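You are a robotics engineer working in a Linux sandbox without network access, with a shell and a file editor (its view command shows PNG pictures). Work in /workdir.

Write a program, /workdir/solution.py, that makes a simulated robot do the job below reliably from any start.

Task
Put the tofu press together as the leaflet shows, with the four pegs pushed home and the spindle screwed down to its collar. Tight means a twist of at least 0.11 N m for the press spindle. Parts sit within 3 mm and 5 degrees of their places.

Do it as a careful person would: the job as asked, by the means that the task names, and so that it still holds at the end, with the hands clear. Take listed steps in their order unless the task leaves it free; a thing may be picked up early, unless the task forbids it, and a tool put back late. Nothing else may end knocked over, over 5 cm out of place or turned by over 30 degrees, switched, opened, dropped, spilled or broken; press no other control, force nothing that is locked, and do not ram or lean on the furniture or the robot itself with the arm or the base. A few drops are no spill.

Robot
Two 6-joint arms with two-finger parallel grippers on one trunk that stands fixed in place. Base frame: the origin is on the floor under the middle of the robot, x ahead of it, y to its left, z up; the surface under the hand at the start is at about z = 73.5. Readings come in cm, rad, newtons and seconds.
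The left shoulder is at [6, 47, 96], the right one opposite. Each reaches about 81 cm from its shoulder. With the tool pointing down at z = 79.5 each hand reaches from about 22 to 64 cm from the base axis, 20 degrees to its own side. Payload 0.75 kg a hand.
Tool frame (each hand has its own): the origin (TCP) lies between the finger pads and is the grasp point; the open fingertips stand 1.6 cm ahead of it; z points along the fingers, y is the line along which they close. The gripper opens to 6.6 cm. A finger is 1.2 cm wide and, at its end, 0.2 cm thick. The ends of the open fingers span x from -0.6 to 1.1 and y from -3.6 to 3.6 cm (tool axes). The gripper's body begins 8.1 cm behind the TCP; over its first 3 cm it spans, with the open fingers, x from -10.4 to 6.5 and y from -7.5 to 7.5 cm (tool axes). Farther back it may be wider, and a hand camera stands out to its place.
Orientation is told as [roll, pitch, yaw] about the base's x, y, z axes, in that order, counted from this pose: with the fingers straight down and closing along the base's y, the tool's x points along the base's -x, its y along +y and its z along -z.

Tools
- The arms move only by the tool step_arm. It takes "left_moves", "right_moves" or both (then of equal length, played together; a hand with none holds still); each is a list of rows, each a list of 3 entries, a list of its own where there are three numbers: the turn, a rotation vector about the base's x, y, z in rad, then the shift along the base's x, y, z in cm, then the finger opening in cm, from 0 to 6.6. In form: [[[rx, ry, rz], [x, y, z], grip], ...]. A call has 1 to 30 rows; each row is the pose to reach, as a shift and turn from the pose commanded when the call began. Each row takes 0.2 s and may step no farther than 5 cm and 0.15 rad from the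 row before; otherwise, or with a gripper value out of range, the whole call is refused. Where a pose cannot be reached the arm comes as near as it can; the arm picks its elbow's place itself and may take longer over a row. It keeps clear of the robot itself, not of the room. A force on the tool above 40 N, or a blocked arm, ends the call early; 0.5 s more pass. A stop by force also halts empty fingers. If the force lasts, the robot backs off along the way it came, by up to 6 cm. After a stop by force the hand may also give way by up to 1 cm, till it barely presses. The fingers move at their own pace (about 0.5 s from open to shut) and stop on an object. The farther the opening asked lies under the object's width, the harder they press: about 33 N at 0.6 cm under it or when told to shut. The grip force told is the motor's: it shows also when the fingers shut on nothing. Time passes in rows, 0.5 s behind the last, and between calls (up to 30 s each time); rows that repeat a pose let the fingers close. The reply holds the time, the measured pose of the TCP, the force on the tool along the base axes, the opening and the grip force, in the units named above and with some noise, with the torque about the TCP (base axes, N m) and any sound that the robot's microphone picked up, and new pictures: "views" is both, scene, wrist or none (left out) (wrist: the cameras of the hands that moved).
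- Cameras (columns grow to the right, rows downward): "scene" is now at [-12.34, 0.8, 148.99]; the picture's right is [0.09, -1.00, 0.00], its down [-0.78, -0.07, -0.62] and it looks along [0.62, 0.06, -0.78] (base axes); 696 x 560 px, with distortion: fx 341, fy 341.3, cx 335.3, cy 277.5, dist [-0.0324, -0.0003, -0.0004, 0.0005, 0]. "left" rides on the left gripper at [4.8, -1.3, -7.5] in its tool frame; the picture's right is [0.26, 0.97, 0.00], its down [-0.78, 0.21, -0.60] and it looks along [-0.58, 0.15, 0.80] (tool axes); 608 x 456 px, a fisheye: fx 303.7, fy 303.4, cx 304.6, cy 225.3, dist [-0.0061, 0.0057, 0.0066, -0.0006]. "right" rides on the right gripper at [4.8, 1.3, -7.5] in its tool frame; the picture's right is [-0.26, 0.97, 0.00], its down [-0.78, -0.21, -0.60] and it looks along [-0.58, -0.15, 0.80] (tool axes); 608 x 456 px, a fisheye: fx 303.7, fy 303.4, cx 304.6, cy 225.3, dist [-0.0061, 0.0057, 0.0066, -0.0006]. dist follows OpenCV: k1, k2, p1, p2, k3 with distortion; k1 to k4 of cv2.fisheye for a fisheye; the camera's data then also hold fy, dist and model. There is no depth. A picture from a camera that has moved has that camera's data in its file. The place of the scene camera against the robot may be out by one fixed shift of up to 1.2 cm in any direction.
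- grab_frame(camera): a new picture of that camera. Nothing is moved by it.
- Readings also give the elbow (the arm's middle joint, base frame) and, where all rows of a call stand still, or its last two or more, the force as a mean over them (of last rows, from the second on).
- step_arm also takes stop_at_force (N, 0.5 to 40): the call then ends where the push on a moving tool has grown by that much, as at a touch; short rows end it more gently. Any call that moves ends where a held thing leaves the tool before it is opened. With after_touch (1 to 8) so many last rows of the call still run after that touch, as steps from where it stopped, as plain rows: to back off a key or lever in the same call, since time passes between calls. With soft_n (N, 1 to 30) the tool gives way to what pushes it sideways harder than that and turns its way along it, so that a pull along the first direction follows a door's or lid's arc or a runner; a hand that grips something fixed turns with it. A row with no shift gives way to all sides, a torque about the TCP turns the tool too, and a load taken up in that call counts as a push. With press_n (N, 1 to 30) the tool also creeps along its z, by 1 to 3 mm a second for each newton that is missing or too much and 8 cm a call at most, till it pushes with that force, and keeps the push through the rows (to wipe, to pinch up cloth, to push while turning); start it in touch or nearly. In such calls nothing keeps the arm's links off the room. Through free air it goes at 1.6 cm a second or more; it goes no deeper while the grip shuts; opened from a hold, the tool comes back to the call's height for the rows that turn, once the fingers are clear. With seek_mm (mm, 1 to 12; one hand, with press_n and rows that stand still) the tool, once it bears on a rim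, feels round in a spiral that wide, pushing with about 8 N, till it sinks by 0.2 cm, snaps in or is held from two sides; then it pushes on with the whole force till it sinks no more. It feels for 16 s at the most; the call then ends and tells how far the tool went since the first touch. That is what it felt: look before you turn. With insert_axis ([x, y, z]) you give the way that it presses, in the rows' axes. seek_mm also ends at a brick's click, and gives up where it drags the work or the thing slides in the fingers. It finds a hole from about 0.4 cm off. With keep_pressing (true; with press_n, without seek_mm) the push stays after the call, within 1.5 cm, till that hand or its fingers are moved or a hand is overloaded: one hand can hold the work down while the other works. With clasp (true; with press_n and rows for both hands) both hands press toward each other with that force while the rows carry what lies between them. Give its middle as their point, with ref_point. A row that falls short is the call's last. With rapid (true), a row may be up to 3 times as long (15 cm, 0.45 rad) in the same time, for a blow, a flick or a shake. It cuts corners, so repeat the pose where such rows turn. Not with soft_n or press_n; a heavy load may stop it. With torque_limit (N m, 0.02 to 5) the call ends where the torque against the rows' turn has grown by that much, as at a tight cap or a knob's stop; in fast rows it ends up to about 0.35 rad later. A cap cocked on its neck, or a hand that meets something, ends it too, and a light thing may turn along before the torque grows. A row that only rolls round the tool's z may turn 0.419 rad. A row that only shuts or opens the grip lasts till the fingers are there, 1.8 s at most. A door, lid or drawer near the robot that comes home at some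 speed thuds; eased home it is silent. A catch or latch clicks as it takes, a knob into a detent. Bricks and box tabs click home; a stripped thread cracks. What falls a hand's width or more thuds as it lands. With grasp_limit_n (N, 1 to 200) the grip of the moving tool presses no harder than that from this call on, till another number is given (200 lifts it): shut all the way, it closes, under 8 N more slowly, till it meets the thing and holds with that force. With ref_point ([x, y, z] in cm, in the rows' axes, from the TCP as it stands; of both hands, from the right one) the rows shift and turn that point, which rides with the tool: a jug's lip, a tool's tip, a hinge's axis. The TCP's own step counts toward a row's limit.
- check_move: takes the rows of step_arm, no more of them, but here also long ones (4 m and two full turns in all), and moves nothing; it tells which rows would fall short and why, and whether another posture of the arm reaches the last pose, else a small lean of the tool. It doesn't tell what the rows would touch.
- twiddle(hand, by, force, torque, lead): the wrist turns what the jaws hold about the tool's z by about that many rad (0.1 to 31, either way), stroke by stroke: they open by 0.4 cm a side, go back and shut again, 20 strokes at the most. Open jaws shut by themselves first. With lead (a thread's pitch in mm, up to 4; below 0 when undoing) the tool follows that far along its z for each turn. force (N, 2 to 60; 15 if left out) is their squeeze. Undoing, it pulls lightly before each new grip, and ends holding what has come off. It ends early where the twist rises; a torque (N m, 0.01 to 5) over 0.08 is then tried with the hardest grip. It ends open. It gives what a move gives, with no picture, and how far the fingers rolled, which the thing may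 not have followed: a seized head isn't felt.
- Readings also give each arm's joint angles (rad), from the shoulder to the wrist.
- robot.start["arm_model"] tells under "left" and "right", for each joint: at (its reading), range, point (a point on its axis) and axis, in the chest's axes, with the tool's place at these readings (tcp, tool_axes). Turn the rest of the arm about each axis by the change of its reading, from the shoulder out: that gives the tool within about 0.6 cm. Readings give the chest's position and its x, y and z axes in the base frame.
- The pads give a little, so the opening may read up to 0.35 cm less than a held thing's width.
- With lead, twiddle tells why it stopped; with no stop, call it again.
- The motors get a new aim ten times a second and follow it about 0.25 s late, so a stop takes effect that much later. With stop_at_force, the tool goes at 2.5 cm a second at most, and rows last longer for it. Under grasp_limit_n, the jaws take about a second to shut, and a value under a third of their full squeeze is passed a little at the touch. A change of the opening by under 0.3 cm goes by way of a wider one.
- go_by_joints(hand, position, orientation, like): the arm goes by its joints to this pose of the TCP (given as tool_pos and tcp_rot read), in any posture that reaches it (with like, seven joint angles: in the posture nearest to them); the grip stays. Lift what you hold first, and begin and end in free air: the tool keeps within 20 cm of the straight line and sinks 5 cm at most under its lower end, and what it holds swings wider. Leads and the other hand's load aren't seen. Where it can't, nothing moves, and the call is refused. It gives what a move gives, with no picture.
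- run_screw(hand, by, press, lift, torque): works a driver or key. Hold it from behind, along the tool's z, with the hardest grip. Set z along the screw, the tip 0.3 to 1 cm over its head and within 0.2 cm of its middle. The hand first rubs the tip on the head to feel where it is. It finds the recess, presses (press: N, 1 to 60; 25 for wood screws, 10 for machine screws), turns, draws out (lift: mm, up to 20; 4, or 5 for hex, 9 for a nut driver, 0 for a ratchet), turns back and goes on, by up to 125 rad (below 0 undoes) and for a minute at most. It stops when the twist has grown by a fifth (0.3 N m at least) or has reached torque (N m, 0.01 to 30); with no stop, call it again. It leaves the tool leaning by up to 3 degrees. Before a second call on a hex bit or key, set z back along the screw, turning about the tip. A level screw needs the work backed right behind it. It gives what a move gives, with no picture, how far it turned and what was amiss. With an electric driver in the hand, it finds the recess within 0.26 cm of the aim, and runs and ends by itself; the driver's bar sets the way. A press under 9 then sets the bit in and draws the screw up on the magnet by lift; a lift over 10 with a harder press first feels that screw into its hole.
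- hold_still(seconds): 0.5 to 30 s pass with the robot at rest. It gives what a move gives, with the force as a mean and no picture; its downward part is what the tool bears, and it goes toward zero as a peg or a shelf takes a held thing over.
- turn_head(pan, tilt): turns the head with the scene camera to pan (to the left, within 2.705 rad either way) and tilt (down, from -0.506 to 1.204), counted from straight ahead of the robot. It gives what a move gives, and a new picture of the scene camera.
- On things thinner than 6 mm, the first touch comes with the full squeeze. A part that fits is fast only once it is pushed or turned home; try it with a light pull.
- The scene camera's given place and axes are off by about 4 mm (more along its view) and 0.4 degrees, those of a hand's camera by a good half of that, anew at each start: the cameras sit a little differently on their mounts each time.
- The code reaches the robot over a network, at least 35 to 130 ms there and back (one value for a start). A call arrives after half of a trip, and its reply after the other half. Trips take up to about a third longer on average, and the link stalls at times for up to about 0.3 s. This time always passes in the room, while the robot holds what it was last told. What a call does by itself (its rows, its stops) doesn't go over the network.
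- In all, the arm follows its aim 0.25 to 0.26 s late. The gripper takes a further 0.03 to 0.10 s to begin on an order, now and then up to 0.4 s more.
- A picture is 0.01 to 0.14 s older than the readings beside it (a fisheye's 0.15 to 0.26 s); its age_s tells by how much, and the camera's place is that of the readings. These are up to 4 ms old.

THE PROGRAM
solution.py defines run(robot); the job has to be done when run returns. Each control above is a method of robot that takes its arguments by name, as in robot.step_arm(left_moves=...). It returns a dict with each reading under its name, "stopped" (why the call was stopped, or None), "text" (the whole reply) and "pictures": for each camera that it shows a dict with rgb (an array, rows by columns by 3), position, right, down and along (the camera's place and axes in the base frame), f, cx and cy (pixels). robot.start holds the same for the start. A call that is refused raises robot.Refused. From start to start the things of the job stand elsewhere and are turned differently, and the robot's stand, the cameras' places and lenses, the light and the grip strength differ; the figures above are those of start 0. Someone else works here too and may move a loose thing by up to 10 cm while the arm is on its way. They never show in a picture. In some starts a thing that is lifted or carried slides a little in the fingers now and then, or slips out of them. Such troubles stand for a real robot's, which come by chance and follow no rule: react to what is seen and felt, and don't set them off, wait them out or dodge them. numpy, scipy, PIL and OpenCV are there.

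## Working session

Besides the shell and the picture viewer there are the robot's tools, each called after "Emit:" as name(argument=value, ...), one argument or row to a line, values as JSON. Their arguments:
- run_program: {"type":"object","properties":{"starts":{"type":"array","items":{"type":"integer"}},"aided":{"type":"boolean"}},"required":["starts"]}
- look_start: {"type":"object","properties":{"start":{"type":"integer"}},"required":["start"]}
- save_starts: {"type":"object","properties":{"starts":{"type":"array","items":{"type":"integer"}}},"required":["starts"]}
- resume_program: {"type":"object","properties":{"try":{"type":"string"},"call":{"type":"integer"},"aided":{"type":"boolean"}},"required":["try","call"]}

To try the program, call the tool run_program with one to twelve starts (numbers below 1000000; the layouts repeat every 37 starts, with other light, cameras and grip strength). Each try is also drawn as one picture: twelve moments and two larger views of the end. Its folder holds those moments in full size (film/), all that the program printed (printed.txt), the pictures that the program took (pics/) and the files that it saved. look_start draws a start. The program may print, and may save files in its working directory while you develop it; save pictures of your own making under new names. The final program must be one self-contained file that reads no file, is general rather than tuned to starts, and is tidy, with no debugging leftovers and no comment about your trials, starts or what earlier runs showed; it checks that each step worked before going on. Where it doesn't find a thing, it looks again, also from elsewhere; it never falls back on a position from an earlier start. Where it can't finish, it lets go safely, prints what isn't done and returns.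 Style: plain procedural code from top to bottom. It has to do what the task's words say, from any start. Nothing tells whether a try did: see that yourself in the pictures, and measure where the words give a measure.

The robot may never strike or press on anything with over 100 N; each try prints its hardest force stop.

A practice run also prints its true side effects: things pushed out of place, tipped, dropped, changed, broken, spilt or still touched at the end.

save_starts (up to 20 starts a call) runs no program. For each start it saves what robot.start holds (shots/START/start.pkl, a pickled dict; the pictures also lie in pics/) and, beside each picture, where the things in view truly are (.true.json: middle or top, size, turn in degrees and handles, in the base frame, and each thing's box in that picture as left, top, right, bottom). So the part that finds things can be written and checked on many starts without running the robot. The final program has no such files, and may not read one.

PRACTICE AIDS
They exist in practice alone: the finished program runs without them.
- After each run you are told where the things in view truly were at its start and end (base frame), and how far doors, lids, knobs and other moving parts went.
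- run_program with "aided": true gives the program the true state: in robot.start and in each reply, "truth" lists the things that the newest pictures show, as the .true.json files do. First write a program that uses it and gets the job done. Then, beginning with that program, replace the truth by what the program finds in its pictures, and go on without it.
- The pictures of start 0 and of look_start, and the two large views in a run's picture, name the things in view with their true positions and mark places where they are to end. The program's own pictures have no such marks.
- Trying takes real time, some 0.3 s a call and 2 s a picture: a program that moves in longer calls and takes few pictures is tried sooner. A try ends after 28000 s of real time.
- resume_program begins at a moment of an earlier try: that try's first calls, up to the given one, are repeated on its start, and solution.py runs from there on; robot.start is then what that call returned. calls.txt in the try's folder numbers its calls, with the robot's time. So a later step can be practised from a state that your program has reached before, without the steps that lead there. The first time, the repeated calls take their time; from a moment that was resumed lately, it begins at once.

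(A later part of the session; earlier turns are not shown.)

```bash
cd /workdir; sed -n 420,680p src/70_task.py
```

```text
    loosen(name, JOLT)
    shaken(hand)
    look(robot, [hand], name)


def centre(robot, name, job):
    """Nudge the lid, by its handle or by the block on it, to the middle of its play in the mould."""
    hand, aim = PARENT[name], (inv(seat_of(job)) @ goal_of(job))[:3, 3] * [1, 1, 0]
    for _ in range(5):
        off = (inv(seat_of(job)) @ pose_of(name))[:3, 3] * [1, 1, 0]
        if norm(off) < 0.1:
            break
        aim = np.clip(aim - 0.7 * off, -0.4, 0.4)
        glide(robot, hand, nearest_twin(name, seat_of(job) @ shift(aim)) @ inv(LOCAL[name]), learning=0)
        shaken(hand)
        look(robot)


def place(robot, name, job):
    """Push a part home from over its place, and let go."""
    for attempt in range(4):
        watch(robot, name, job, attempt > 0)
        look(robot, doubted=name)
        if not is_started(name, job):
            start_in(robot, name, job)
        if push_home(robot, name, job):
            if job["kind"] in ("lid", "block"):
                centre(robot, name, job)
            return let_go(robot, name, "bed")
        draw_out(robot, PARENT[name])
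    raise RuntimeError("it does not go in")


def fit_part(robot, job, variety):
    """Take a job's next step from how things stand; True once its part is seen to be home."""
    spare = [name for name in PARTS if PARTS[name] == job["kind"] and name not in SEATS]
    known = [name for name in spare if name in PARENT]
    held = [name for name in known if PARENT[name] in HANDS]
    started = [name for name in known if is_started(name, job)]
    if held and held == started:
        place(robot, held[0], job)
    elif held:
        name, hand = held[0], PARENT[held[0]]
        get_clear(robot, hand, [UP])
        costs = placing_costs(hand, name, job, symmetries(name) @ inv(LOCAL[name]), ARMS[hand]["holding"], slack=1)
        if costs.min() < np.inf:
            hover = goal_of(job) @ symmetries(name)[costs.argmin()] @ shift((0, 0, job["hover"]))
            travel(robot, hand, joints_for(hand, hover @ inv(LOCAL[name])))
            place(robot, name, job)
        else:
            hand_over(robot, name, job, variety)
    elif started and is_home(started[0], job, min(0.1, 0.03 * (variety + job["tries"]))):
        FITTED[job["label"]], SEATS[started[0]] = started[0], inv(pose_of("bed")) @ nearest_twin(started[0], seat_of(job))
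        job["tries"] = 0
    elif started and job["kind"] == "peg" and variety % 3 < 2:
        job["tries"] += 1
        poke(robot, started[0], job)
    elif known and not started and not is_placeable(known[0], job):
        make_way(robot, ["bed"], lambda name: is_placeable(known[0], job), variety)
    elif known:
        job["tries"] += bool(started)
        pick = plan_pick(job, started or known, variety)
        if pick:
            take(robot, *pick)
        elif not any(set_aside(robot, name, variety) for name in started or known):
            make_way(robot, known, is_grippable, variety)
    else:
        survey(robot, variety)
        if not any(name in PARENT for name in spare):
            raise RuntimeError("it is not to be seen")
    return job["label"] in FITTED


# ---------------------------------------------------------------- screwing the spindle down

SIXTH = PI / 3
PITCH = 0.5
TWIST = 0.2


def plan_stroke():
    """The hand that turns the spindle, its grasp on the knob, and how far it can turn in one stroke."""
    tools, widths, _ = GRASPS["spindle"]
    tools, options = tools[:, widths == KNOB_WIDTH].reshape(-1, 4, 4), []
    levels = pose_of("spindle") @ shift([(0, 0, 0), (0, 0, -misfit("spindle", JOBS["spindle"])[0])])
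    for hand in HANDS:
        for sweep in (SIXTH, 2 * SIXTH):
            poses = [level @ turn(Z, -angle) for level in levels for angle in np.linspace(0, sweep, 4)]
            costs = holding_costs(hand, "spindle", poses, tools, WIDE - 0.6) + 3 / sweep
            options.append((costs.min(), hand, tools[costs.argmin()], sweep))
    cost, hand, grasp, sweep = min(options, key=lambda option: option[0])
    if cost == np.inf:
        raise RuntimeError("no hand can turn the spindle")
    return hand, grasp, sweep


def turn_left(end):
    """How far the spindle has still to turn, clockwise, to stand as at the end of a stroke."""
    return to_step(inv(pose_of("bed") @ end) @ pose_of("spindle"))[5]


def on_thread():
    """The spindle's pose, set upright in the middle of its hole."""
    goal = goal_of(JOBS["spindle"])
    error = inv(goal) @ pose_of("spindle")
    return goal @ shift((0, 0, error[Z, 3])) @ turn(Z, np.arctan2(error[Y, X], error[X, X]))


def tighten(robot, job, variety):
    """Turn the spindle down by its knob, stroke by stroke, to the job's stop height or until it is tight on its collar."""
    hand, grasp, sweep = plan_stroke()
    travel(robot, OTHER[hand], parking(OTHER[hand]))
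    reach_for(robot, hand, "spindle", grasp, KNOB_WIDTH)
    end, proof = inv(pose_of("bed")) @ on_thread() @ turn(Z, -sweep), 0
    for _ in range(40):
        height = misfit("spindle", job)[0]
        grip(robot, hand, "spindle", grasp, KNOB_WIDTH)
        pace = 0.12 if height > 0.15 + PITCH * sweep / (2 * PI) else 0.035
        angles = np.arange(pace, max(turn_left(end), 0.3) + pace / 2, pace)
        poses = on_thread() @ turn(Z, -angles) @ shift(np.outer(angles, (0, 0, -PITCH / (2 * PI))))
        stopped = follow(robot, hand, joints_for(hand, poses @ inv(LOCAL["spindle"])), 0, torque_limit=TWIST)
        attach("spindle", "bed")
        LOCAL["spindle"] = inv(pose_of("bed")) @ on_thread()
        set_grip(robot, hand, WIDE)
        loosen("spindle", [0.05, 0.05, 0.15, 0.01, 0.01, 0.08])
        loosen("bed", 3 * JOLT * FLAT)
        look(robot, [hand])
        # Two stops on the twist, with the collar seen to be down, prove it tight.
        proof = proof + (1 if stopped else 0.3) if misfit("spindle", job)[0] < 0.2 else 0
        if proof >= 2 or misfit("spindle", job)[0] < job["stop_height"]:
            back_off(robot, hand, "spindle")
            return True
        back = SIXTH * int((sweep - turn_left(end)) / SIXTH + 0.3)
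        LOCAL["spindle"] = LOCAL["spindle"] @ turn(Z, back)
        angles = np.linspace(back, 0, int(back / 0.13) + 2)
        follow(robot, hand, joints_for(hand, on_thread() @ turn(Z, -angles) @ grasp), 0.6)
        if norm((pose_of(hand) - on_thread() @ grasp)[:3, 3]) > 0.18:
            glide(robot, hand, on_thread() @ grasp, learning=0)
    raise RuntimeError("the spindle does not come down")


# ---------------------------------------------------------------- the whole job

def carry_on(robot, step, job):
    """Repeat a step until it reports success; after a setback, draw both hands clear and look round."""
    setbacks, clear = 0, True
    for _ in range(30):
        try:
            if not clear:
                clear = True
                for hand in HANDS:
                    draw_out(robot, hand)
                    get_clear(robot, hand, [UP] if held_by(hand) else [-pose_of(hand)[:3, Z], UP])
                if "bed" in PARENT:
                    look(robot, ["scene", *HANDS])
            if step(robot, job, setbacks):
                return True
        except (RuntimeError, LookupError, ValueError, robot.Refused) as setback:
            print(f"{job['label']}: {setback}")
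            setbacks, clear = setbacks + 1, False
            if setbacks > 7:
                break
    return False


def is_in_place(label):
    """Whether a job's part has been fitted and, as far as the estimate tells, still is."""
    held_down = any(PARTS[name] == HELD_DOWN_BY.get(JOBS[label]["kind"]) for name in SEATS)
    return label in FITTED and (held_down or is_home(FITTED[label], JOBS[label], slack=0.14))


def inspect(robot, job, variety):
    """Look closely at a fitted part, and count it as loose again if it is not home."""
    name = FITTED[job["label"]]
    hand = "left" if pose_of(name)[Y, 3] > pose_of("bed")[Y, 3] - 3 else "right"
    points = at(pose_of(name), model(name)["points"])
    look_at(robot, hand, points, 9 + np.ptp(points, axis=0).max(), [pose_of(name)[:3, Z]] * 3)
    loosen(name, JOLT)
    look(robot, [hand], name)
    if not is_home(name, job, slack=0.04):
        del FITTED[job["label"]], SEATS[name]
    return True


def work_through(robot):
    """Fit, in the leaflet's order, whatever is not in place; True if every part then is."""
    for _ in range(3 * len(JOBS)):
        job = next((job for label, job in JOBS.items() if not is_in_place(label)), None)
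        if job is None:
            break
        if job["label"] in FITTED:
            carry_on(robot, inspect, job)
        else:
            carry_on(robot, draw_bed_near, job)
            if not carry_on(robot, fit_part, job):
                break
    return len(FITTED) == len(JOBS)


def secure_pegs(robot):
    """Go round the pegs, the upper ones first, pushing home any that has worked out, until all four are seen home."""
    sound = 0
    for job in 4 * [job for job in JOBS.values() if job["kind"] == "peg"][::-1]:
        if job["label"] in FITTED:
            carry_on(robot, inspect, job)
        sound = sound + 1 if job["label"] in FITTED else int(carry_on(robot, fit_part, job))
        if sound == 4:
            break


def withdraw(robot, job, variety):
    """Set down whatever is still held, in the end on what lies right below, and take both hands clear."""
    for hand in HANDS:
        if held_by(hand) and variety < 3:
            put_down(robot, held_by(hand))
        elif held_by(hand):
            tools = shift(np.outer(np.arange(0, 40, 0.3), -UP)) @ pose_of(hand)
            q = joints_for(hand, tools)
            glide(robot, hand, tools[np.argmax((room(hand, q, ARMS[hand]["width"]) < 0) | (leeway(q) < -0.05))], learning=0)
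            let_go(robot, held_by(hand), "mat")
    for hand in HANDS:
        travel(robot, hand, parking(hand))
    return True


def find_all(robot, job, variety):
    """Find the parts; while one is missing, look twice more from elsewhere."""
    if not job["tries"]:
        get_bearings(robot)
    survey(robot, 2 * job["tries"])
    job["tries"] += 1
    return not unknown_parts() or job["tries"] > 2


def assemble(robot):
    """Fit all parts and screw the spindle down; True if it is tight.

    Screwing rocks the pegs loose, so they are seen to before the last turn and after it.
    """
    carry_on(robot, draw_bed_near, dict(label="making room"))
    for name in PARTS:
        if name != "bed" and PARTS[name] not in RACK_SLOTS:
            carry_on(robot, fetch_early, dict(label=name, tries=0))
    tight = False
    if work_through(robot):
        for stop_height in (0.45, -np.inf):
            tight = carry_on(robot, tighten, dict(JOBS["spindle"], stop_height=stop_height))
            secure_pegs(robot)
    return tight


def run(robot):
    begin_estimate(robot.start)
    begin_arms()
    tight = carry_on(robot, find_all, dict(label="finding the parts", tries=0)) and assemble(robot)
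    carry_on(robot, withdraw, dict(label="withdrawing"))
    left = [label for label in JOBS if not is_in_place(label)] + ([] if tight else ["screwing the spindle down"])
    print("Not done: " + ", ".join(left) if left else "The press is put together.")
```

```bash
cd /workdir; cat src/50_plan.py
```

```text
# ---------------------------------------------------------------- clearance and routes

FAR = 3.0
STANDOFF = 5.0
WIDE = 6.6
JOINT_PACE = np.array([1.5, 1.5, 1.3, 1.0, 1.0, 1.0])


def body_distance(name, points):
    """Signed distance from points, in a body's axes, to the body."""
    body, least = model(name), np.full(points.shape[:-1], 1e3)
    for into_solid, half, is_round in zip(inv(body["frames"]), body["half"], body["round"]):
        local = np.abs(at(into_solid, points))
        if is_round:
            local[..., X], local[..., Y] = norm(local[..., :2]), 0
        beyond = local - half
        least = np.minimum(least, norm(np.maximum(beyond, 0)) + np.minimum(beyond.max(-1), 0))
    return least


def balls_gap(centres, radii, others, other_radii):
    """Per ball, the gap to the nearest of the other balls."""
    squared = norm(centres)[..., None] ** 2 + norm(others) ** 2 - 2 * centres @ others.T
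    return (np.sqrt(np.abs(squared)) - other_radii).min(-1) - radii


def clearance(hand, q, opening, skip=None, other=None, load=None):
    """The least gap, up to FAR, between an arm at many postures and the bodies.

    One body may be skipped, the other arm may be taken in at given postures, and a load (a
    part's pose in the tool's axes) makes the skipped part ride along.
    """
    centres, radii = arm_balls(hand, q, opening)
    if load is not None:
        points = at(tool_pose(hand, q) @ load, model(skip)["points"][::4])
        centres, radii = np.concatenate([centres, points], -2), np.r_[radii, np.zeros(points.shape[-2])]
    radii = np.broadcast_to(radii, centres.shape[:-1])
    gap = np.minimum(FAR, np.maximum(centres[..., X] - 17, centres[..., Z] - 84) - radii)
    for name in bodies():
        if name != skip:
            local, edge = at(inv(pose_of(name)), centres), model(name)["points"]
            near = (norm(local - np.clip(local, edge.min(0), edge.max(0))) < radii + FAR) | (name == "mat")
            gap[near] = np.minimum(gap[near], body_distance(name, local[near]) - radii[near])
    for other_q in [] if other is None else other:
        others, other_radii = arm_balls(OTHER[hand], other_q, ARMS[OTHER[hand]]["width"])
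        near = norm(centres - np.clip(centres, others.min(0), others.max(0))) < radii + FAR + 4
        gap[near] = np.minimum(gap[near], balls_gap(centres[near], radii[near], others, other_radii))
    return gap.min(-1)


def room(hand, q, opening, other=None):
    """The clearance of a hand and what it holds, with the other arm where it stands."""
    name = held_by(hand)
    other = [posture(OTHER[hand])] if other is None else other
    return clearance(hand, q, opening, name, other, LOCAL[name] if name else None)


def route(hand, goal, opening):
    """Postures through which an arm gets clear of everything to a goal; None if none are found."""
    ends = np.array([posture(hand), goal])
    end_gaps = room(hand, ends, opening)

    def is_clear(q):
        away = 8 * norm((q[:, None] - ends) * JOINT_PACE)
        return room(hand, q, opening) > np.minimum(1.8, (np.minimum(end_gaps, 1.2) - 0.45 + away / 4).min(1))

    raised = joints_for(hand, shift(grid([0], [0], (4, 8, 14)))[:, None] @ tool_pose(hand, ends)).reshape(-1, 6)
    between = ends[0] + RANDOM.uniform(-0.1, 1.1, (60, 1)) * (ends[1] - ends[0])
    between += RANDOM.normal([0, -0.2, 0, 0, 0, 0], [0.15, 0.2, 0.25, 0.15, 0.25, 0.15], between.shape)
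    nodes = np.clip(np.vstack([raised, ends - [0, 0.25, 0, 0, 0, 0], between]), JOINT_LOW, JOINT_HIGH)
    nodes = np.vstack([ends, nodes[is_clear(nodes)]])
    lengths, checked = norm((nodes[:, None] - nodes) * JOINT_PACE) + 0.1, set()
    for _ in range(150):
        previous = dijkstra(lengths, indices=1, return_predecessors=True)[1]
        if previous[0] < 0:
            break
        path = [0]
        while path[-1] != 1:
            path.append(previous[path[-1]])
        for a, b in zip(path, path[1:]):
            if (a, b) not in checked and not is_clear(np.linspace(nodes[a], nodes[b], int(20 * lengths[a, b]))).all():
                lengths[a, b] = lengths[b, a] = np.inf
                break
            checked.add((a, b))
        else:
            return nodes[path]
    return None


# ---------------------------------------------------------------- grasps

# Per kind: the point between the pads, the axis along which they close, the width, and a penalty.
GRIPS = {
    "bed": [((SOCKET_X + x, 0, 4.7), Y, 3.68, 0) for x in (0, 1.6)],
    "upright": [((0, 0, z), axis, 2 if axis == Y else 3 if z < SHOULDER_Z else 1.8, abs(z - 9) / 10)
                for z in (4.5, 8.5, 11.5, 15) for axis in (X, Y)],
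    "slat": [((0, y, z), X, 4.6, y / 5 + z - 1.2) for y in (0, 1.4, 2.7) for z in (1.25, 1.5)],
    "long side": [((x, 0, 4.8), Y, 1.1, x / 8) for x in (0, 1.5, 3, 4.6)] + [((2, 0.7, 3), Z, 6, 3)],
    "short side": [((x, 0, 4.8), Y, 1.1, x / 8) for x in (0, 2.3, 4.6)] + [((2, 0.7, 3), Z, 6, 3)],
    "lid": [((x, 0, 4.1), Y, 2.8, x / 5) for x in (0, 1.9)] + [((0, 0, 4.2), X, 6, 1.5)]
           + [((4.9, 0, 0.55), Z, 1.1, 2), ((0, 3.4, 0.55), Z, 1.1, 2)],
    "beam": [((x, 0, 1.35), Y, 3.6, x * x / 30) for x in (0, 2.5, 5, 8)] + [((3, 0.6, 1.1), Z, 2.2, 2)],
    "block": [((0, 0, z), Y, 3.6, abs(z - 2.5)) for z in (1.8, 2.5, 3.0)],
    "peg": [((0, 0, z), Y, 1.6, z - 5.8) for z in (5.8, 6.15)] + [((0, 0, z), Y, 0.8, 0.5) for z in (1.2, 3.4)],
    "spindle": [((0, 0, 7.6), Y, KNOB_WIDTH, 0), ((0, 0, 5.3), Y, 2.62, 1), ((0, 0, 1.8), Y, 1.5, 0.7)],
}


def grasps_of(name):
    """Tool poses in a part's axes, per symmetry and grasp, with each grasp's width and penalty."""
    rows = []
    for point, axis, width, penalty in GRIPS[PARTS[name]]:
        closing = shift(point) @ (turn(Z, -PI / 2), EYE, turn(X, PI / 2))[axis]
        tools = (closing @ turn(Y, np.arange(36) * PI / 18)[:, None] @ turns(2) @ inv(shift(PAD))).reshape(-1, 4, 4)
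        centres, radii = hand_balls("left", width + 0.1)
        free = (body_distance(name, at(tools, centres)) > radii).all(1)
        rows += [(tool, width, penalty) for tool in tools[free]]
    tools, widths, penalties = (np.array(column) for column in zip(*rows))
    return symmetries(name)[:, None] @ tools, widths, penalties


GRASPS = {kind: grasps_of(name) for name, kind in PARTS.items() if kind in GRIPS}


def strain(q):
    """A penalty for postures near a stretched elbow, a straight wrist or a joint limit."""
    near = np.maximum(0, JOINT_LOW + 0.35 - q) ** 2 + np.maximum(0, q - JOINT_HIGH + 0.2) ** 2
    return 25 * near.sum(-1) + 0.05 * (np.abs(q[..., 3]) + np.abs(q[..., 5]))


def holding_costs(hand, name, poses, tools, widths, slack=0, standoff=STANDOFF):
    """The cost of holding a part by each grasp through the poses, gripping or letting go at the first.

    With slack, a grasp that the hand already has may come a little nearer to things and to the joints' limits.
    """
    backs = [poses[0] @ tools @ shift((0, 0, -distance)) for distance in (standoff / 2, standoff)]
    reach = np.array([pose @ tools for pose in poses] + backs)
    q, costs = joints_for(hand, reach), np.full(tools.shape[:-2], np.inf)
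    able = (leeway(q).min(0) > 0.04 - 0.06 * slack) & (np.ptp(q, axis=0).max(-1) < 2.6) & (reach[0, ..., Z, Z] < 0.4)
    if able.any():
        q, openings = q[:, able], np.broadcast_to(widths + 0.6, able.shape)[able]
        gaps = np.full(able.sum(), FAR)
        for some in q:
            free = gaps > 0.04
            gaps[free] = np.minimum(gaps[free], clearance(hand, some[free], openings[free], name) + 0.2 * slack)
        costs[able] = np.where(gaps > 0.04, strain(q).max(0) + 0.25 / (np.abs(gaps) + 0.1), np.inf)
    return costs


def picking_costs(hand, name, tools, widths):
    return holding_costs(hand, name, [pose_of(name), shift(4 * UP) @ pose_of(name)], tools, widths)


def placing_costs(hand, name, job, tools, widths, slack=0):
    """The cost of placing a part by each grasp; from the mould's parts the fingers can also leave upward."""
    poses = [goal_of(job) @ shift((0, 0, job[height])) for height in ("floor", "hover")]
    costs = holding_costs(hand, name, poses, tools, widths, slack)
    if job["kind"] in ("slat", "long side", "short side", "lid"):
        costs = np.minimum(costs, 1 + holding_costs(hand, name, poses, tools, widths, slack, standoff=0))
    return costs


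def jaw_opening(hand, name, tool, width):
    """The widest opening with which a hand can come to a grasp or leave it."""
    q = joints_for(hand, tool @ shift(grid([0], [0], (0, -1.5, -3, -STANDOFF))))
    openings = np.minimum(WIDE, width + np.array([3, 2.2, 1.6, 1.1, 0.7]))
    gaps = np.array([clearance(hand, q, opening, name, [posture(OTHER[hand])]) for opening in openings])
    return openings[np.argmax((gaps > np.minimum(0.5, gaps[-1] - 0.1)).all(1))]


MEETINGS = (shift(grid((36, 44), (-10, 0, 10), (92, 100, 108)))[:, None]
            @ from_step(np.c_[np.zeros((150, 3)), Rotation.random(150, random_state=0).as_rotvec()])).reshape(-1, 4, 4)


def plan_handover(name, giver, given, given_width, taken, taken_width):
    """The cost and the part's pose for passing it from one grasp to another."""
    taker, backs = OTHER[giver], shift(grid([0], [0], (0, -2.5, -STANDOFF)))
    (centres, radii), (others, other_radii) = hand_balls(giver, given_width + 0.9), hand_balls(taker, taken_width + 0.9)
    gap = min(balls_gap(at(given @ backs, centres), radii, at(taken, others), other_radii).min(),
              balls_gap(at(taken @ backs, others), other_radii, at(given, centres), radii).min())
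    if gap > 0.25:
        giving = joints_for(giver, MEETINGS @ given)
        poses, giving = MEETINGS[leeway(giving) > 0.25], giving[leeway(giving) > 0.25]
        taking = joints_for(taker, poses @ taken)
        costs = strain(giving) + strain(taking) + poses[:, Z, 3] / 30 - 3 + np.abs(poses[:, Y, 3]) / 100
        for k in np.argsort(costs + 99 * (leeway(taking) < 0.25))[:25]:
            one, two = joints_for(giver, poses[k] @ given @ backs), joints_for(taker, poses[k] @ taken @ backs)
            if (leeway(np.vstack([one, two])).min() > 0.1
                    and clearance(giver, one, WIDE, name, load=inv(given)).min() > 2.5
                    and clearance(taker, two, WIDE, name).min() > 2.5):
                return costs[k] + 0.5 / gap, poses[k]
    return np.inf, None


def best_handover(name, giver, given, widths, costs, taking_costs):
    """The cheapest pair of a giver's and a taker's grasp: cost, both their indices, and the part's pose."""
    tools, taken_widths, _ = GRASPS[PARTS[name]]
    facing = np.einsum("ai,sgi->asg", given[:, :3, Z], tools[..., :3, Z])
    apart = norm(given[:, None, None, :3, 3] - tools[..., :3, 3])
    rough = costs[:, None, None] + taking_costs + 99 * (facing > 0.05 * apart + 0.1)
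    rough = rough + 0.5 * facing + 2 / (apart + 0.3) + RANDOM.uniform(0, 1, rough.shape)
    best, tried = (np.inf, None, None, None), 0
    for a, s, g in zip(*np.unravel_index(np.argsort(rough, axis=None)[:600], rough.shape)):
        if rough[a, s, g] > 90 or tried > 12:
            break
        cost, pose = plan_handover(name, giver, given[a], widths[a], tools[s, g], taken_widths[g])
        tried += cost < np.inf
        if cost + costs[a] + taking_costs[g] < best[0]:
            best = (cost + costs[a] + taking_costs[g], a, (s, g), pose)
    return best


def final_costs(hand, name, job):
    """Per grasp, the cost of placing a part with it."""
    tools, widths, penalties = GRASPS[PARTS[name]]
    return placing_costs(hand, name, job, tools, widths).min(0) + penalties


def relay_costs(hand, name, job):
    """For some of a hand's grasps, the cost of passing a part on to a grasp of the other that suits the job."""
    tools, widths, penalties = GRASPS[PARTS[name]]
    suiting, costs = final_costs(OTHER[hand], name, job), np.full(len(widths), np.inf)
    for some in np.array_split(RANDOM.permutation(len(widths)), 12):
        cost, a, _, _ = best_handover(name, hand, tools[0, some], widths[some], penalties[some], suiting)
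        if a is not None:
            costs[some[a]] = cost
    return costs


def plan_pick(job, names, variety):
    """The part to fetch for a job, the hand, its grasp and the grasp's width; variety lets other grasps win.

    The grasp suits the job, or suits passing the part to the other hand for it; None if none does.
    """
    tools, widths, penalties = GRASPS[job["kind"]]
    placing = {hand: final_costs(hand, names[0], job) for hand in HANDS}
    chance = penalties + RANDOM.uniform(0, variety, tools.shape[:2])
    picking = {(name, hand): picking_costs(hand, name, tools, widths) + chance for name in names for hand in HANDS}
    least, best = np.inf, None
    for (name, hand), costs in picking.items():
        total = costs + placing[hand]
        s, g = np.unravel_index(total.argmin(), total.shape)
        if total[s, g] < least:
            least, best = total[s, g], (hand, name, tools[s, g], widths[g])
    for (name, hand), costs in sorted(picking.items(), key=lambda item: item[1].min()):
        if costs.min() + placing[OTHER[hand]].min() + 3 < least:
            order = np.argsort(costs + RANDOM.uniform(0, 1, costs.shape), axis=None)[:40]
            s, g = np.unravel_index(order, costs.shape)
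            cost, a, _, _ = best_handover(name, hand, tools[s, g], widths[g], costs[s, g], placing[OTHER[hand]])
            if cost + 1.5 < least:
                least, best = cost + 1.5, (hand, name, tools[s[a], g[a]], widths[g[a]])
    return best


def easiest_pick(name, hand, variety):
    """A hand's easiest grasp on a part, its width, and that grasp as far askew as the arm needs it; None if none."""
    tools, widths, penalties = GRASPS[PARTS[name]]
    pads = inv(pose_of(name)) @ shift((pose_of(name) @ tools @ shift(PAD))[..., :3, 3])
    least, best = np.inf, None
    for size, way in grid(np.arange(0, 0.8 if PARTS[name] == "upright" else 0.4, 0.15), BOTH)[1:]:
        skewed = pads @ turn(Z, size * way) @ inv(pads) @ tools
        costs = picking_costs(hand, name, skewed, widths + min(1.2, 4 * size)) + penalties + 6 * size
        s, g = np.unravel_index((costs + RANDOM.uniform(0, variety, costs.shape)).argmin(), costs.shape)
        if costs[s, g] < least:
            least, best = costs[s, g], (tools[s, g], widths[g], skewed[s, g])
    return best


POKE_OPENING, POKE_RUN = 0.4, 3.2


def plan_poke(name, job):
    """The hand, and its pose in a peg's axes, that has the nearly shut fingertips on the end of the peg's head."""
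    heading, tilt, roll = grid(np.arange(16) * PI / 8, np.arange(0.1, 1.15, 0.2), np.arange(16) * PI / 8).T
    tools = turn(Z, heading) @ turn(Y, PI - tilt) @ turn(Z, roll)
    foremost = at(tools, grid((-0.5, 0.5), np.multiply(BOTH, 0.25 + POKE_OPENING / 2), [0]))[..., Z].min(1)
    tools = shift(np.outer(PEG_LENGTH - foremost, UP)) @ tools @ inv(shift(FINGERTIP))
    poses = goal_of(job) @ shift(grid([0], [0], (-0.2, misfit(name, job)[0] + POKE_RUN)))
    costs = np.array([holding_costs(hand, name, poses, tools, 1.0, standoff=0) + tilt ** 2 for hand in HANDS])
    k, g = np.unravel_index((costs + RANDOM.uniform(0, 0.3, costs.shape)).argmin(), costs.shape)
    if costs[k, g] == np.inf:
        raise RuntimeError("no fingertip can get at the peg")
    return HANDS[k], tools[g]


def is_grippable(name):
    return min(picking_costs(hand, name, *GRASPS[PARTS[name]][:2]).min() for hand in HANDS) < 2.5


def is_placeable(name, job):
    return min(final_costs(hand, name, job).min() for hand in HANDS) < np.inf


def without(name, test):
    """A test's outcome if a part were not there."""
    parent = PARENT.pop(name)
    outcome = test()
    PARENT[name] = parent
    return outcome


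# ---------------------------------------------------------------- making room

WORK_SPOT = shift((48, 3, 0)) @ turn(Z, -PI / 2)


def bed_frame():
    """The bed's pose, with its y pointing away from the robot."""
    bed = pose_of("bed")
    return bed @ turn(Z, PI * (bed[X, Y] < 0))


def bed_excess():
    """How far the bed stands outside the region in which the arms reach all of its seats."""
    bed = bed_frame()
    far_side = min(norm((at(bed, np.array([[-17 * SIDE[hand], LONG_Y, 0]]))[0] - shoulder(hand))[:2]) for hand in HANDS)
    return max(far_side - 55.8, abs(bed[X, 3] - 48) - 5.5, abs(bed[Y, 3]) - 14, 20 * (abs(bed[X, X]) - 0.3))


def floor_gaps(name, poses):
    """Per pose, the gap between a part's footprint and the other loose things; -1 off the free mat."""
    mat, body = pose_of("mat"), model(name)
    feet = at(inv(mat) @ poses, np.vstack([body["points"][::6], body["cloud"][::4]])) * [1, 1, 0] + UP
    gaps = [body_distance(other, at(inv(pose_of(other)) @ mat, feet)).min(-1)
            for other in bodies() if other != name and PARENT[other] == "mat"]
    return np.where(np.abs(body_distance("mat", feet) - 1).max(-1) < 0.5, np.min(gaps, 0), -1)


def presses_on(name):
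    """Tool poses, in a part's axes, that have the fingertips just over the middle of its top."""
    points = at(pose_of(name), model(name)["points"])
    top = np.r_[(points.min(0) + points.max(0))[:2] / 2, points[:, Z].max() + 0.3]
    heading, tilt, roll = grid(np.arange(36) * PI / 18, np.arange(0, 1.1, 0.15), (0, PI)).T
    tips = shift(top + np.outer(0.85 * np.sin(tilt), UP)) @ turn(Z, heading) @ turn(Y, PI - tilt) @ turn(Z, roll)
    return inv(pose_of(name)) @ tips @ inv(shift(FINGERTIP))


def plan_slide(name, suits):
    """The shortest free slide over the mat after which a test holds: hand, grasp, width and the part's steps.

    The bed is gripped by a socket. Any other part is dragged under the fingertips, so it turns
    only slowly and may lag behind.
    """
    start, resting, dragged = pose_of(name), LOCAL[name], name != "bed"
    tools, width = (presses_on(name), 0) if dragged else (GRASPS["bed"][0].reshape(-1, 4, 4), GRASPS["bed"][1][0])
    centre = inv(start) @ shift(at(start, model(name)["cloud"]).mean(0))
    offsets = np.unique(np.outer(BOTH, (0, 1, 2, 3.5, 5, 7, 10, 14, 18)))
    moves = grid(offsets, offsets, [0], [0], [0], np.unique(np.outer(BOTH, (0, 0.1, 0.2, 0.45, 0.7))))
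    moves = moves[norm(moves[:, :2]) >= dragged * np.maximum(5, 15 * np.abs(moves[:, 5]))]
    moves = moves[floor_gaps(name, start @ centre @ from_step(moves) @ inv(centre)) > 0.4]

    def suits_after(step):
        LOCAL[name] = resting @ step
        good, LOCAL[name] = suits(), resting
        return good

    for move in sorted(moves[moves.any(1)], key=lambda move: norm(move * [1, 1, 0, 0, 0, 15]))[:900]:
        steps = centre @ from_step(np.outer(np.linspace(0, 1, 16), move)) @ inv(centre)
        if floor_gaps(name, start @ steps[4::3]).min() > 0.3 and all(map(suits_after, steps[[15, 12][:1 + dragged]])):
            costs = np.array([holding_costs(hand, name, start @ steps[::5], tools, width) for hand in HANDS])
            k, g = np.unravel_index(costs.argmin(), costs.shape)
            if costs[k, g] < np.inf:
                return HANDS[k], tools[g], width, steps
    return None


def onward_costs(name, job, poses):
    """Per resting pose, how hard it is to pick a part up there again, at best in a grasp that suits its job."""
    (tools, _, penalties), costs = GRASPS[PARTS[name]], np.full(len(poses), 9.0)
    for hand in HANDS:
        placing = np.minimum(final_costs(hand, name, job), 4 + penalties)
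        some = np.argsort(placing + RANDOM.uniform(0, 0.5, len(placing)))[:16]
        reach = poses[:, None, None] @ tools[::-(-len(tools) // 6), some]
        q = joints_for(hand, reach)
        unable = (leeway(q) < 0.05) | (reach[..., Z, Z] > -0.45)
        costs = np.minimum(costs, (strain(q) + placing[some] + 9 * unable).min((1, 2)))
    return costs


def plan_rest(job, hand, name, grasp, width):
    """The cost and the pose, on a free part of the mat elsewhere, for setting a part down from a grasp."""
    spots = pose_of("mat") @ shift(grid(np.arange(-24, 13, 2), np.arange(-42, 43, 2), [0]))
    spots = spots[norm((spots - pose_of(name))[:, :2, 3]) > 8]
    for bed in () if "lower right peg" in FITTED else (WORK_SPOT, bed_frame()):
        spots = spots[np.abs((inv(bed) @ spots)[:, X, 3]) > 20]
    for rest in resting_poses(name, True):
        twins = rest @ symmetries(name)
        poses = spots @ turns(12)[:, None] @ twins[(twins @ grasp)[:, Z, Z].argmin()]
        poses = poses[leeway(joints_for(hand, poses @ grasp)) > 0.05]
        gaps = np.concatenate([floor_gaps(name, some) for some in np.array_split(poses, 8)])
        poses, gaps = poses[gaps > 0.6], gaps[gaps > 0.6]
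        costs = 3 / np.minimum(gaps, 5) + onward_costs(name, job, poses)
        for some in np.array_split(np.argsort(costs), 8):
            total = costs[some] + holding_costs(hand, name, [EYE, shift(4 * UP)], poses[some] @ grasp, width)
            if np.isfinite(total).any():
                return total.min(), poses[some[total.argmin()]]
    return np.inf, None


# ---------------------------------------------------------------- viewpoints

def plan_view(hand, groups, distances, tilts, other=None, across=None):
    """A posture from which a hand's camera shows most of each group of points; None if there is none.

    The other arm may go through the given postures; a view square to the given lines is preferred.
    The hand stays higher than any part that has not been found yet.
    """
    centre = np.mean([group.mean(0) for group in groups], 0)
    heading, tilt, roll, distance = grid(np.arange(24) * PI / 12, tilts, np.arange(12) * PI / 6, distances).T
    views = (shift(centre) @ turn(Z, heading) @ turn(Y, PI - tilt) @ turn(Z, roll)
             @ shift(np.outer(distance, (0, 0, -1))) @ turn(X, -0.33))
    mount, now = LOCAL[hand + " camera"], posture(hand)
    q = joints_for(hand, views @ inv(mount))
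    q = np.vstack([now, RANDOM.permutation(q[leeway(q) > 0.08])[:300]])
    centres, radii = arm_balls(hand, q, WIDE)
    lowest = pose_of("mat")[Z, 3] + max([model(name)["points"][:, Z].max() + 3 for name in unknown_parts()], default=0)
    q = q[(room(hand, q, WIDE, other) > 2) & ((centres[..., Z] - radii).min(1) > lowest)][:70]
    points, parts = np.vstack(groups), np.cumsum([len(group) for group in groups])[:-1]
    solids, other_now, scores = solids_in(EYE, bodies()), posture(OTHER[hand]), []
    for candidate, view in zip(q, tool_pose(hand, q) @ mount):
        local = at(inv(view), points)
        rays, balls = unit(local), arms_before(hand, view, {hand: candidate, OTHER[hand]: other_now})
        depth = np.minimum(cast(dict(solids, frames=inv(view) @ solids["frames"]), rays)[0], arm_depth(balls, rays))
        shown = (depth > norm(local) - 0.1) & (np.abs(rays[:, :2]) < (0.8, 0.64)).all(1) & (rays[:, Z] > 0.55)
        shown = shown * np.minimum(1, min(distances) / norm(local)) ** 2
        score = np.prod([some.mean() + 0.02 for some in np.split(shown, parts)]) ** (1 / len(groups))
        for line in [] if across is None else across:
            score *= 0.3 + norm(np.cross(unit(centre - view[:3, 3]), unit(line)))
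        scores.append(np.log(score) - 0.05 * norm(candidate - now) - 0.15 * (candidate != now).any())
    return q[np.argmax(scores)] if scores else None
```

```bash
cd /workdir; cat src/10_math.py src/20_models.py
```

```text
"""Put the tofu press together in the order of its leaflet.

Every part, both hands and the three cameras are nodes of one pose estimate. Pictures correct
it by matching the edges of solid models, and each grasp, handover and insertion is planned
from it and then checked against new pictures. Lengths are in cm, angles in rad, and poses are
4 x 4 matrices.
"""
import cv2
import numpy as np
from scipy.sparse.csgraph import dijkstra
from scipy.spatial.transform import Rotation

HANDS = ("left", "right")
OTHER = {"left": "right", "right": "left"}
SIDE = {"left": 1, "right": -1}
BOTH = (-1, 1)
X, Y, Z = 0, 1, 2
PI = np.pi
EYE = np.eye(4)
UP = np.array([0.0, 0.0, 1.0])
TABLE_HEIGHT = 73.5
RANDOM = np.random.default_rng(0)
inv = np.linalg.inv


# ---------------------------------------------------------------- poses

def norm(v):
    return np.sqrt(np.einsum("...i,...i", v, v))


def unit(v):
    return v / (norm(v)[..., None] + 1e-12)


def shift(p):
    p = np.asarray(p, float)
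    pose = np.zeros(p.shape[:-1] + (4, 4)) + EYE
    pose[..., :3, 3] = p
    return pose


def turn(axis, angle):
    pose = np.zeros(np.shape(angle) + (4, 4)) + EYE
    i, j = (axis + 1) % 3, (axis + 2) % 3
    pose[..., i, i] = pose[..., j, j] = np.cos(angle)
    pose[..., j, i] = np.sin(angle)
    pose[..., i, j] = -np.sin(angle)
    return pose


def turns(count):
    """Evenly spaced turns about z."""
    return turn(Z, np.arange(count) * 2 * PI / count)


def at(pose, points):
    """Points carried by one pose or by each of many."""
    return points @ np.swapaxes(pose[..., :3, :3], -1, -2) + pose[..., None, :3, 3]


def from_step(step):
    """The pose given by a shift and a rotation vector."""
    step = np.array(step, float)
    pose = shift(step[..., :3])
    pose[..., :3, :3] = Rotation.from_rotvec(step[..., 3:]).as_matrix()
    return pose


def to_step(pose):
    return np.concatenate([pose[..., :3, 3], Rotation.from_matrix(pose[..., :3, :3]).as_rotvec()], -1)


def adjoint(pose):
    """Maps a small step in a pose's own axes to the same step in its parent's axes."""
    axes, out = pose[:3, :3], np.zeros((6, 6))
    out[:3, :3] = out[3:, 3:] = axes
    out[:3, 3:] = np.cross(pose[:3, 3], axes.T).T
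    return out


def grid(*ranges):
    return np.stack(np.meshgrid(*ranges, indexing="ij"), -1).reshape(-1, len(ranges))


# ---------------------------------------------------------------- the arms

JOINT_AXES = (Z, Y, Y, Z, Y, Z)
UPPER_ARM, FOREARM, WRIST_TO_TCP = (6.0, 0.0, 30.0), 30.0, 19.97
JOINT_LOW = np.array([-2.0, -1.2, 0.42, -2.8, 0.22, -2.9])
JOINT_HIGH = np.array([2.0, 1.22, 2.7, 2.8, 2.12, 2.9])
JOINT_STOPS = np.array([3.05, 1.22, 3.1, 3.05, 2.19, 3.05])
PAD, FINGERTIP = (0.3, 0.0, 0.6), (0.42, 0.0, 1.57)


def shoulder(hand):
    return np.array([6.0, 47.0 * SIDE[hand], 96.0])


def arm_frames(hand, q):
    """The poses of the six joints and of the tool."""
    none = (0, 0, 0)
    pose, frames = shift(shoulder(hand)), []
    for k, link in enumerate((none, none, UPPER_ARM, (0, 0, FOREARM), none, none)):
        pose = pose @ shift(link) @ turn(JOINT_AXES[k], q[..., k])
        frames.append(pose)
    return frames + [pose @ shift((0, 0, WRIST_TO_TCP))]


def tool_pose(hand, q):
    return arm_frames(hand, q)[-1]


def joints_for(hand, pose):
    """Joint angles, elbow up, for tool poses; a pose too far away gets an elbow out of range."""
    wrist = pose[..., :3, 3] - WRIST_TO_TCP * pose[..., :3, 2] - shoulder(hand)
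    upper, crank = np.hypot(UPPER_ARM[X], UPPER_ARM[Z]), np.arctan2(UPPER_ARM[X], UPPER_ARM[Z])
    bend = np.arccos(np.clip((norm(wrist) ** 2 - upper ** 2 - FOREARM ** 2) / (2 * upper * FOREARM), -1, 1))
    lean = np.arctan2(norm(wrist[..., :2]), wrist[..., Z])
    lean = lean - np.arctan2(FOREARM * np.sin(bend), upper + FOREARM * np.cos(bend))
    waist = np.arctan2(wrist[..., Y], wrist[..., X])
    rest = turn(Y, -lean - bend) @ turn(Z, -waist) @ pose
    return np.stack([waist, lean - crank, bend + crank, np.arctan2(rest[..., 1, 2], rest[..., 0, 2]),
                     np.arccos(np.clip(rest[..., 2, 2], -1, 1)), np.arctan2(rest[..., 2, 1], -rest[..., 2, 0])], -1)


def leeway(q):
    """How far a posture is from the nearest joint limit."""
    return np.minimum(q - JOINT_LOW, JOINT_HIGH - q).min(-1)


def finger_balls():
    """Balls (x, y, z, radius) that fill the finger whose pad lies in the plane y = 0."""
    balls = []
    for z in (1.45, 1.1, 0.7, 0.2, -0.4, -1.1, -1.9, -2.9, -4.0, -5.4):
        inner, outer = max(0, -0.13 * z), min(0.92 - 0.43 * z, 2.9)
        radius = (outer - inner) / 2
        back, front = min(-0.5, -0.62 + 0.35 * z) + 0.6 * radius, 1.27 - 0.24 * z - 0.6 * radius
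        balls += [(x, inner + radius, z, radius) for x in np.linspace(back, front, 4)]
    return np.array(balls + [(x, 1.9, -7.2, 1.6) for x in (-1.4, 1.4)])


def body_balls(hand):
    """Balls that fill the gripper's rail, motor, bracket and camera."""
    rail = [(x, y, -9.6, 2.0) for x in (-1.2, 1.2) for y in np.linspace(-6.2, 6.2, 6)]
    motor = [(-1.0, 0, -13.0, 3.8), (-0.5, 0, -16.5, 3.8)]
    bracket = [(-5.5, 0, -12.5, 2.0)] + [(x, y, -12.2, 2.8) for x in (-8.0, -9.6) for y in (-0.8, 0.8)]
    return np.array(rail + motor + bracket + [(5.3, -1.4 * SIDE[hand], -8.3, 1.8)])


FINGER_BALLS = finger_balls()
HAND_BALLS = {hand: np.vstack([FINGER_BALLS, FINGER_BALLS * [1, -1, 1, 1], body_balls(hand)]) for hand in HANDS}


def hand_balls(hand, opening):
    """Centres, in the tool's axes, and radii of the hand's balls at one or many openings."""
    balls = HAND_BALLS[hand]
    jaw = np.sign(balls[:, :3]) * [0, 0.5, 0] * (np.arange(len(balls)) < 2 * len(FINGER_BALLS))[:, None]
    return balls[:, :3] + np.multiply.outer(opening, jaw), balls[:, 3]


def arm_balls(hand, q, opening):
    """Centres and radii of balls that fill the arm and the hand at one or many postures."""
    frames, (centres, radii) = arm_frames(hand, q), hand_balls(hand, opening)
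    upper, fore = np.linspace((0, 0, 16), (3, 0, 30), 3), np.linspace((0, 0, 0), (0, 0, FOREARM), 9)
    centres = np.concatenate([at(frames[1], upper), at(frames[2], fore), at(frames[6], centres)], -2)
    return centres, np.r_[[5.5] * len(upper), [4.5] * len(fore), radii]


# ---------------------------------------------------------------- solid models

UNKNOWN, BLUE, WHITE, PALE, RED, DARK = range(6)
# Per material: log red/blue, log red/green, and log brightness against the mat's.
COLOURS = np.array([[0, 0, 0], [-0.5, -0.24, 0], [0, 0, 0.3], [0.4, 0.14, 0.2], [0.61, 0.3, -0.4], [0.3, 0.21, -0.5]])

PLATE, SOCKET_X, SOCKET_TOP, SLAT_X, LONG_Y, SHORT_X = 2.0, 11.54, 5.6, 3.11, 5.07, 6.54
SHOULDER_Z, LOWER_HOLE, UPPER_HOLE, BEAM_TOP = 13.0, 2.03, 15.75, 2.2
PEG_SHANK, PEG_LENGTH = 4.6, 6.8
THREAD_Z, COLLAR_Z, KNOB_Z, KNOB_TOP, KNOB_FLATS, KNOB_WIDTH = 3.05, 5.1, 6.6, 8.45, 3.88, 4.3


def box(x, y, low, high, length, width, material, rotation=EYE):
    half = np.array([length, width, high - low]) / 2
    return shift((x, y, (low + high) / 2)) @ rotation, half, False, material


def post(x, y, low, high, radius, material):
    return shift((x, y, (low + high) / 2)), np.array([radius, radius, (high - low) / 2]), True, material


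def ring(centre, radius, rotation=EYE):
    """Points and directions along the rim of a hole."""
    rim = shift(centre) @ rotation @ turns(max(8, int(22 * radius))) @ shift((radius, 0, 0))
    return rim[:, :3, 3], rim[:, :3, Y]


def material_at(solids, points):
    found = np.full(len(points), -1)
    for frame, half, is_round, material in solids:
        u = np.abs(at(inv(frame), points)) / half
        found[(u.max(1) <= 1) & (norm(u[:, :2]) * is_round <= 1)] = material
    return found


def solid_edges(half, is_round):
    """Points on a solid's edges, with the edges' directions and the normals of both faces."""
    edges, axes = [], np.eye(3)
    if is_round:
        for end in BOTH:
            points, along = ring((0, 0, end * half[Z]), half[X])
            edges.append((points, along, unit(points * [1, 1, 0]), unit(points * [0, 0, 1])))
    else:
        for k, a, b in grid(range(3), BOTH, BOTH):
            one, two = a * axes[k - 1], b * axes[k - 2]
            count = int(np.clip(half[k] / 0.17, 1, 24))
            points = (np.linspace(-1, 1, 2 * count + 1)[1::2, None] * axes[k] + one + two) * half
            edges.append(np.broadcast_arrays(points, axes[k], one, two))
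    return [np.vstack(column) for column in zip(*edges)]


def shape(solids, rings=(), scenery=()):
    """A model: its solids, its outer edges, and points that fill it. Scenery gives no edges."""
    edges = list(rings)
    for frame, half, is_round, material in solids:
        points, along, one, two = solid_edges(half, is_round)
        beside = [material_at(solids, at(frame, points + 0.01 * way)) for way in (one + two, one - two, two - one)]
        outer = (np.array(beside) != material).all(0)
        edges.append((at(frame, points[outer]), along[outer] @ frame[:3, :3].T))
    points, along = (np.vstack(column) for column in zip(*edges))
    cloud = RANDOM.uniform(points.min(0), points.max(0), (3000, 3))
    cloud = cloud[material_at(solids, cloud) >= 0][:240]
    frames, half, is_round, material = (np.array(column) for column in zip(*solids, *scenery))
    return dict(frames=frames, half=half, round=is_round, material=material, points=points, along=along,
                cloud=cloud, cloud_material=material_at(solids, cloud))


def mat_shape():
    """The work mat, from the middle of its top, with the fixtures on and around it."""
    scenery = [box(7.5, -8.5, -5, -1.2, 75, 130, PALE), box(-5.5, -62.5, -1.2, 6.5, 41, 29, UNKNOWN),
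               box(17.0, 22.5, -1.8, 28, 0.5, 42, UNKNOWN, turn(Y, 0.48)), box(37, -53, -1.2, 9, 18, 28, UNKNOWN)]
    scenery += [box(0, 59, -1.2, 70, 120, 2, UNKNOWN)]
    fixtures = [box(-24.47, -27.5, 0, 1.4, 0.6, 17.6, WHITE), box(-20.35, -27.5, 0, 1.8, 0.6, 16.8, WHITE)]
    fixtures += [box(x, 34.25, 0, 1.8, 0.8, 16.6, WHITE) for x in (-13.5, -7.5)]
    fixtures += [box(1, y, 0, 1.8, 3.78, 4.78, WHITE) for y in (-22, -29.5)]
    fixtures += [post(1, -38.5, 0, 1.8, 1.28, WHITE), post(-11.5, -38.5, 0, 1.3, 1.16, WHITE)]
    return shape([box(0, 0, -1.2, 0, 56, 90, BLUE)] + fixtures[4:], scenery=scenery + fixtures[:4])


def bed_shape():
    solids, rings = [box(0, 0, 0, PLATE, 28, 16, PALE)], []
    for a, b in grid(BOTH, BOTH):
        solids += [box(a * SOCKET_X + b * 1.945, 0, PLATE, SOCKET_TOP, 0.77, 3.68, RED),
                   box(a * SOCKET_X, b * 1.45, PLATE, SOCKET_TOP, 3.12, 0.78, RED),
                   box(0, a * LONG_Y + b * 0.82, PLATE, PLATE + 0.67, 9, 0.35, RED),
                   box(a * 8.92, b * LONG_Y, PLATE, PLATE + 0.67, 0.35, 1.56, RED),
                   post(a * SLAT_X, b * 2.2, PLATE, PLATE + 1.02, 0.39, RED)]
        rings.append(ring((a * SOCKET_X, b * 1.84, PLATE + LOWER_HOLE), 0.45, turn(X, PI / 2)))
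    return shape(solids, rings)


def upright_shape():
    return shape([box(0, 0, 0, SHOULDER_Z, 3, 2, RED), box(0, 0, SHOULDER_Z, 17.6, 1.8, 2, RED)],
                 [ring((0, y, z), 0.45, turn(X, PI / 2)) for y in BOTH for z in (LOWER_HOLE, UPPER_HOLE)])


def beam_shape():
    solids, end = [box(0, 0, 0, BEAM_TOP, 2 * SOCKET_X - 1.95, 3.6, RED)], 14 - SOCKET_X - 0.975
    solids += [box(a * (14 - end / 2), 0, 0, BEAM_TOP, end, 3.6, RED) for a in BOTH]
    solids += [box(a * SOCKET_X, b * 1.4325, 0, BEAM_TOP, 1.95, 0.735, RED) for a in BOTH for b in BOTH]
    return shape(solids, [ring((0, 0, z), 0.97) for z in (0, BEAM_TOP)])


def slat_shape():
    drains = [ring((x, y, 1.6), 0.18) for x in (-1.4, 1.4) for y in (-3, -1.5, 0, 1.5, 3)]
    return shape([box(0, 0, 0, 1.6, 4.6, 7.8, PALE)], drains + [ring((0, y, 1.6), 0.455) for y in (-2.2, 2.2)])


def side_shape(length, notch, notch_low):
    """A side of the mould, with two notches through its upper or its lower half."""
    end = length / 2 - notch - 0.61
    return shape([box(0, 0, 3 - notch_low, 6 - notch_low, length, 1.1, PALE),
                  box(0, 0, notch_low, notch_low + 3, 2 * notch - 1.22, 1.1, PALE)]
                 + [box(a * (length - end) / 2, 0, notch_low, notch_low + 3, end, 1.1, PALE) for a in BOTH])


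def spindle_shape():
    knob = [box(0, 0, KNOB_Z, KNOB_TOP, KNOB_FLATS / 3 ** 0.5, KNOB_FLATS, RED, third) for third in turns(3)]
    return shape([post(0, 0, 0, THREAD_Z, 0.75, RED), post(0, 0, THREAD_Z, COLLAR_Z, 0.85, RED),
                  post(0, 0, COLLAR_Z, KNOB_Z, 1.31, RED)] + knob)


SHAPES = {
    "mat": mat_shape(), "bed": bed_shape(), "upright": upright_shape(), "beam": beam_shape(), "slat": slat_shape(),
    "long side": side_shape(17.2, SHORT_X, 3), "short side": side_shape(14.2, LONG_Y, 0), "spindle": spindle_shape(),
    "lid": shape([box(0, 0, 0, 1.1, 11.6, 8.6, PALE), box(0, 0, 1.1, 5.2, 6, 2.8, RED)], [ring((0, 0, 5.2), 0.67)]),
    "block": shape([post(0, 0, 0, 1, 0.59, RED), post(0, 0, 1, 3.7, 1.8, RED), post(0, 0, 3.7, 4, 1.5, RED)]),
    "peg": shape([post(0, 0, 0, 0.5, 0.32, DARK), post(0, 0, 0.5, PEG_SHANK, 0.4, DARK),
                  post(0, 0, PEG_SHANK, PEG_LENGTH, 0.8, DARK)]),
}
# Per kind of part, largest first: how many there are, how many turns about z leave it the same,
# and the turns by which it can rest on a flat surface, the usual one first.
ON_FACE = [turn(X, PI / 2)]
KINDS = {
    "bed": (1, 2, [EYE]),
    "beam": (1, 2, [EYE] + ON_FACE),
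    "long side": (2, 2, [EYE] + ON_FACE),
    "short side": (2, 2, [EYE] + ON_FACE),
    "lid": (1, 2, [EYE, turn(X, 2.19)]),
    "upright": (2, 2, [EYE, turn(Y, PI / 2)] + ON_FACE),
    "slat": (2, 2, [EYE, turn(Y, PI / 2)]),
    "spindle": (1, 24, [EYE, turn(X, PI), turn(X, 1.39)]),
    "block": (1, 24, [EYE, turn(X, PI), turn(X, 0.69)] + ON_FACE),
    "peg": (4, 24, [turn(X, 1.48)]),
}
PARTS = {f"{kind} {k + 1}" if count > 1 else kind: kind for kind, (count, _, _) in KINDS.items() for k in range(count)}
# Where the racks on the mat hold their parts.
RACK_SLOTS = {
    "short side": [shift((-10.5, y, 0.3)) for y in (27.5, 32)],
    "long side": [shift((-10.5, y, 0.3)) for y in (36.5, 41)],
    "peg": [shift((-18.4, y, 1.7)) @ turn(Y, -PI / 2) for y in (-20, -25, -30, -35)],
}


def model(name):
    return SHAPES[PARTS.get(name, name)]


def symmetries(name):
    return turns(KINDS[PARTS[name]][1])
```

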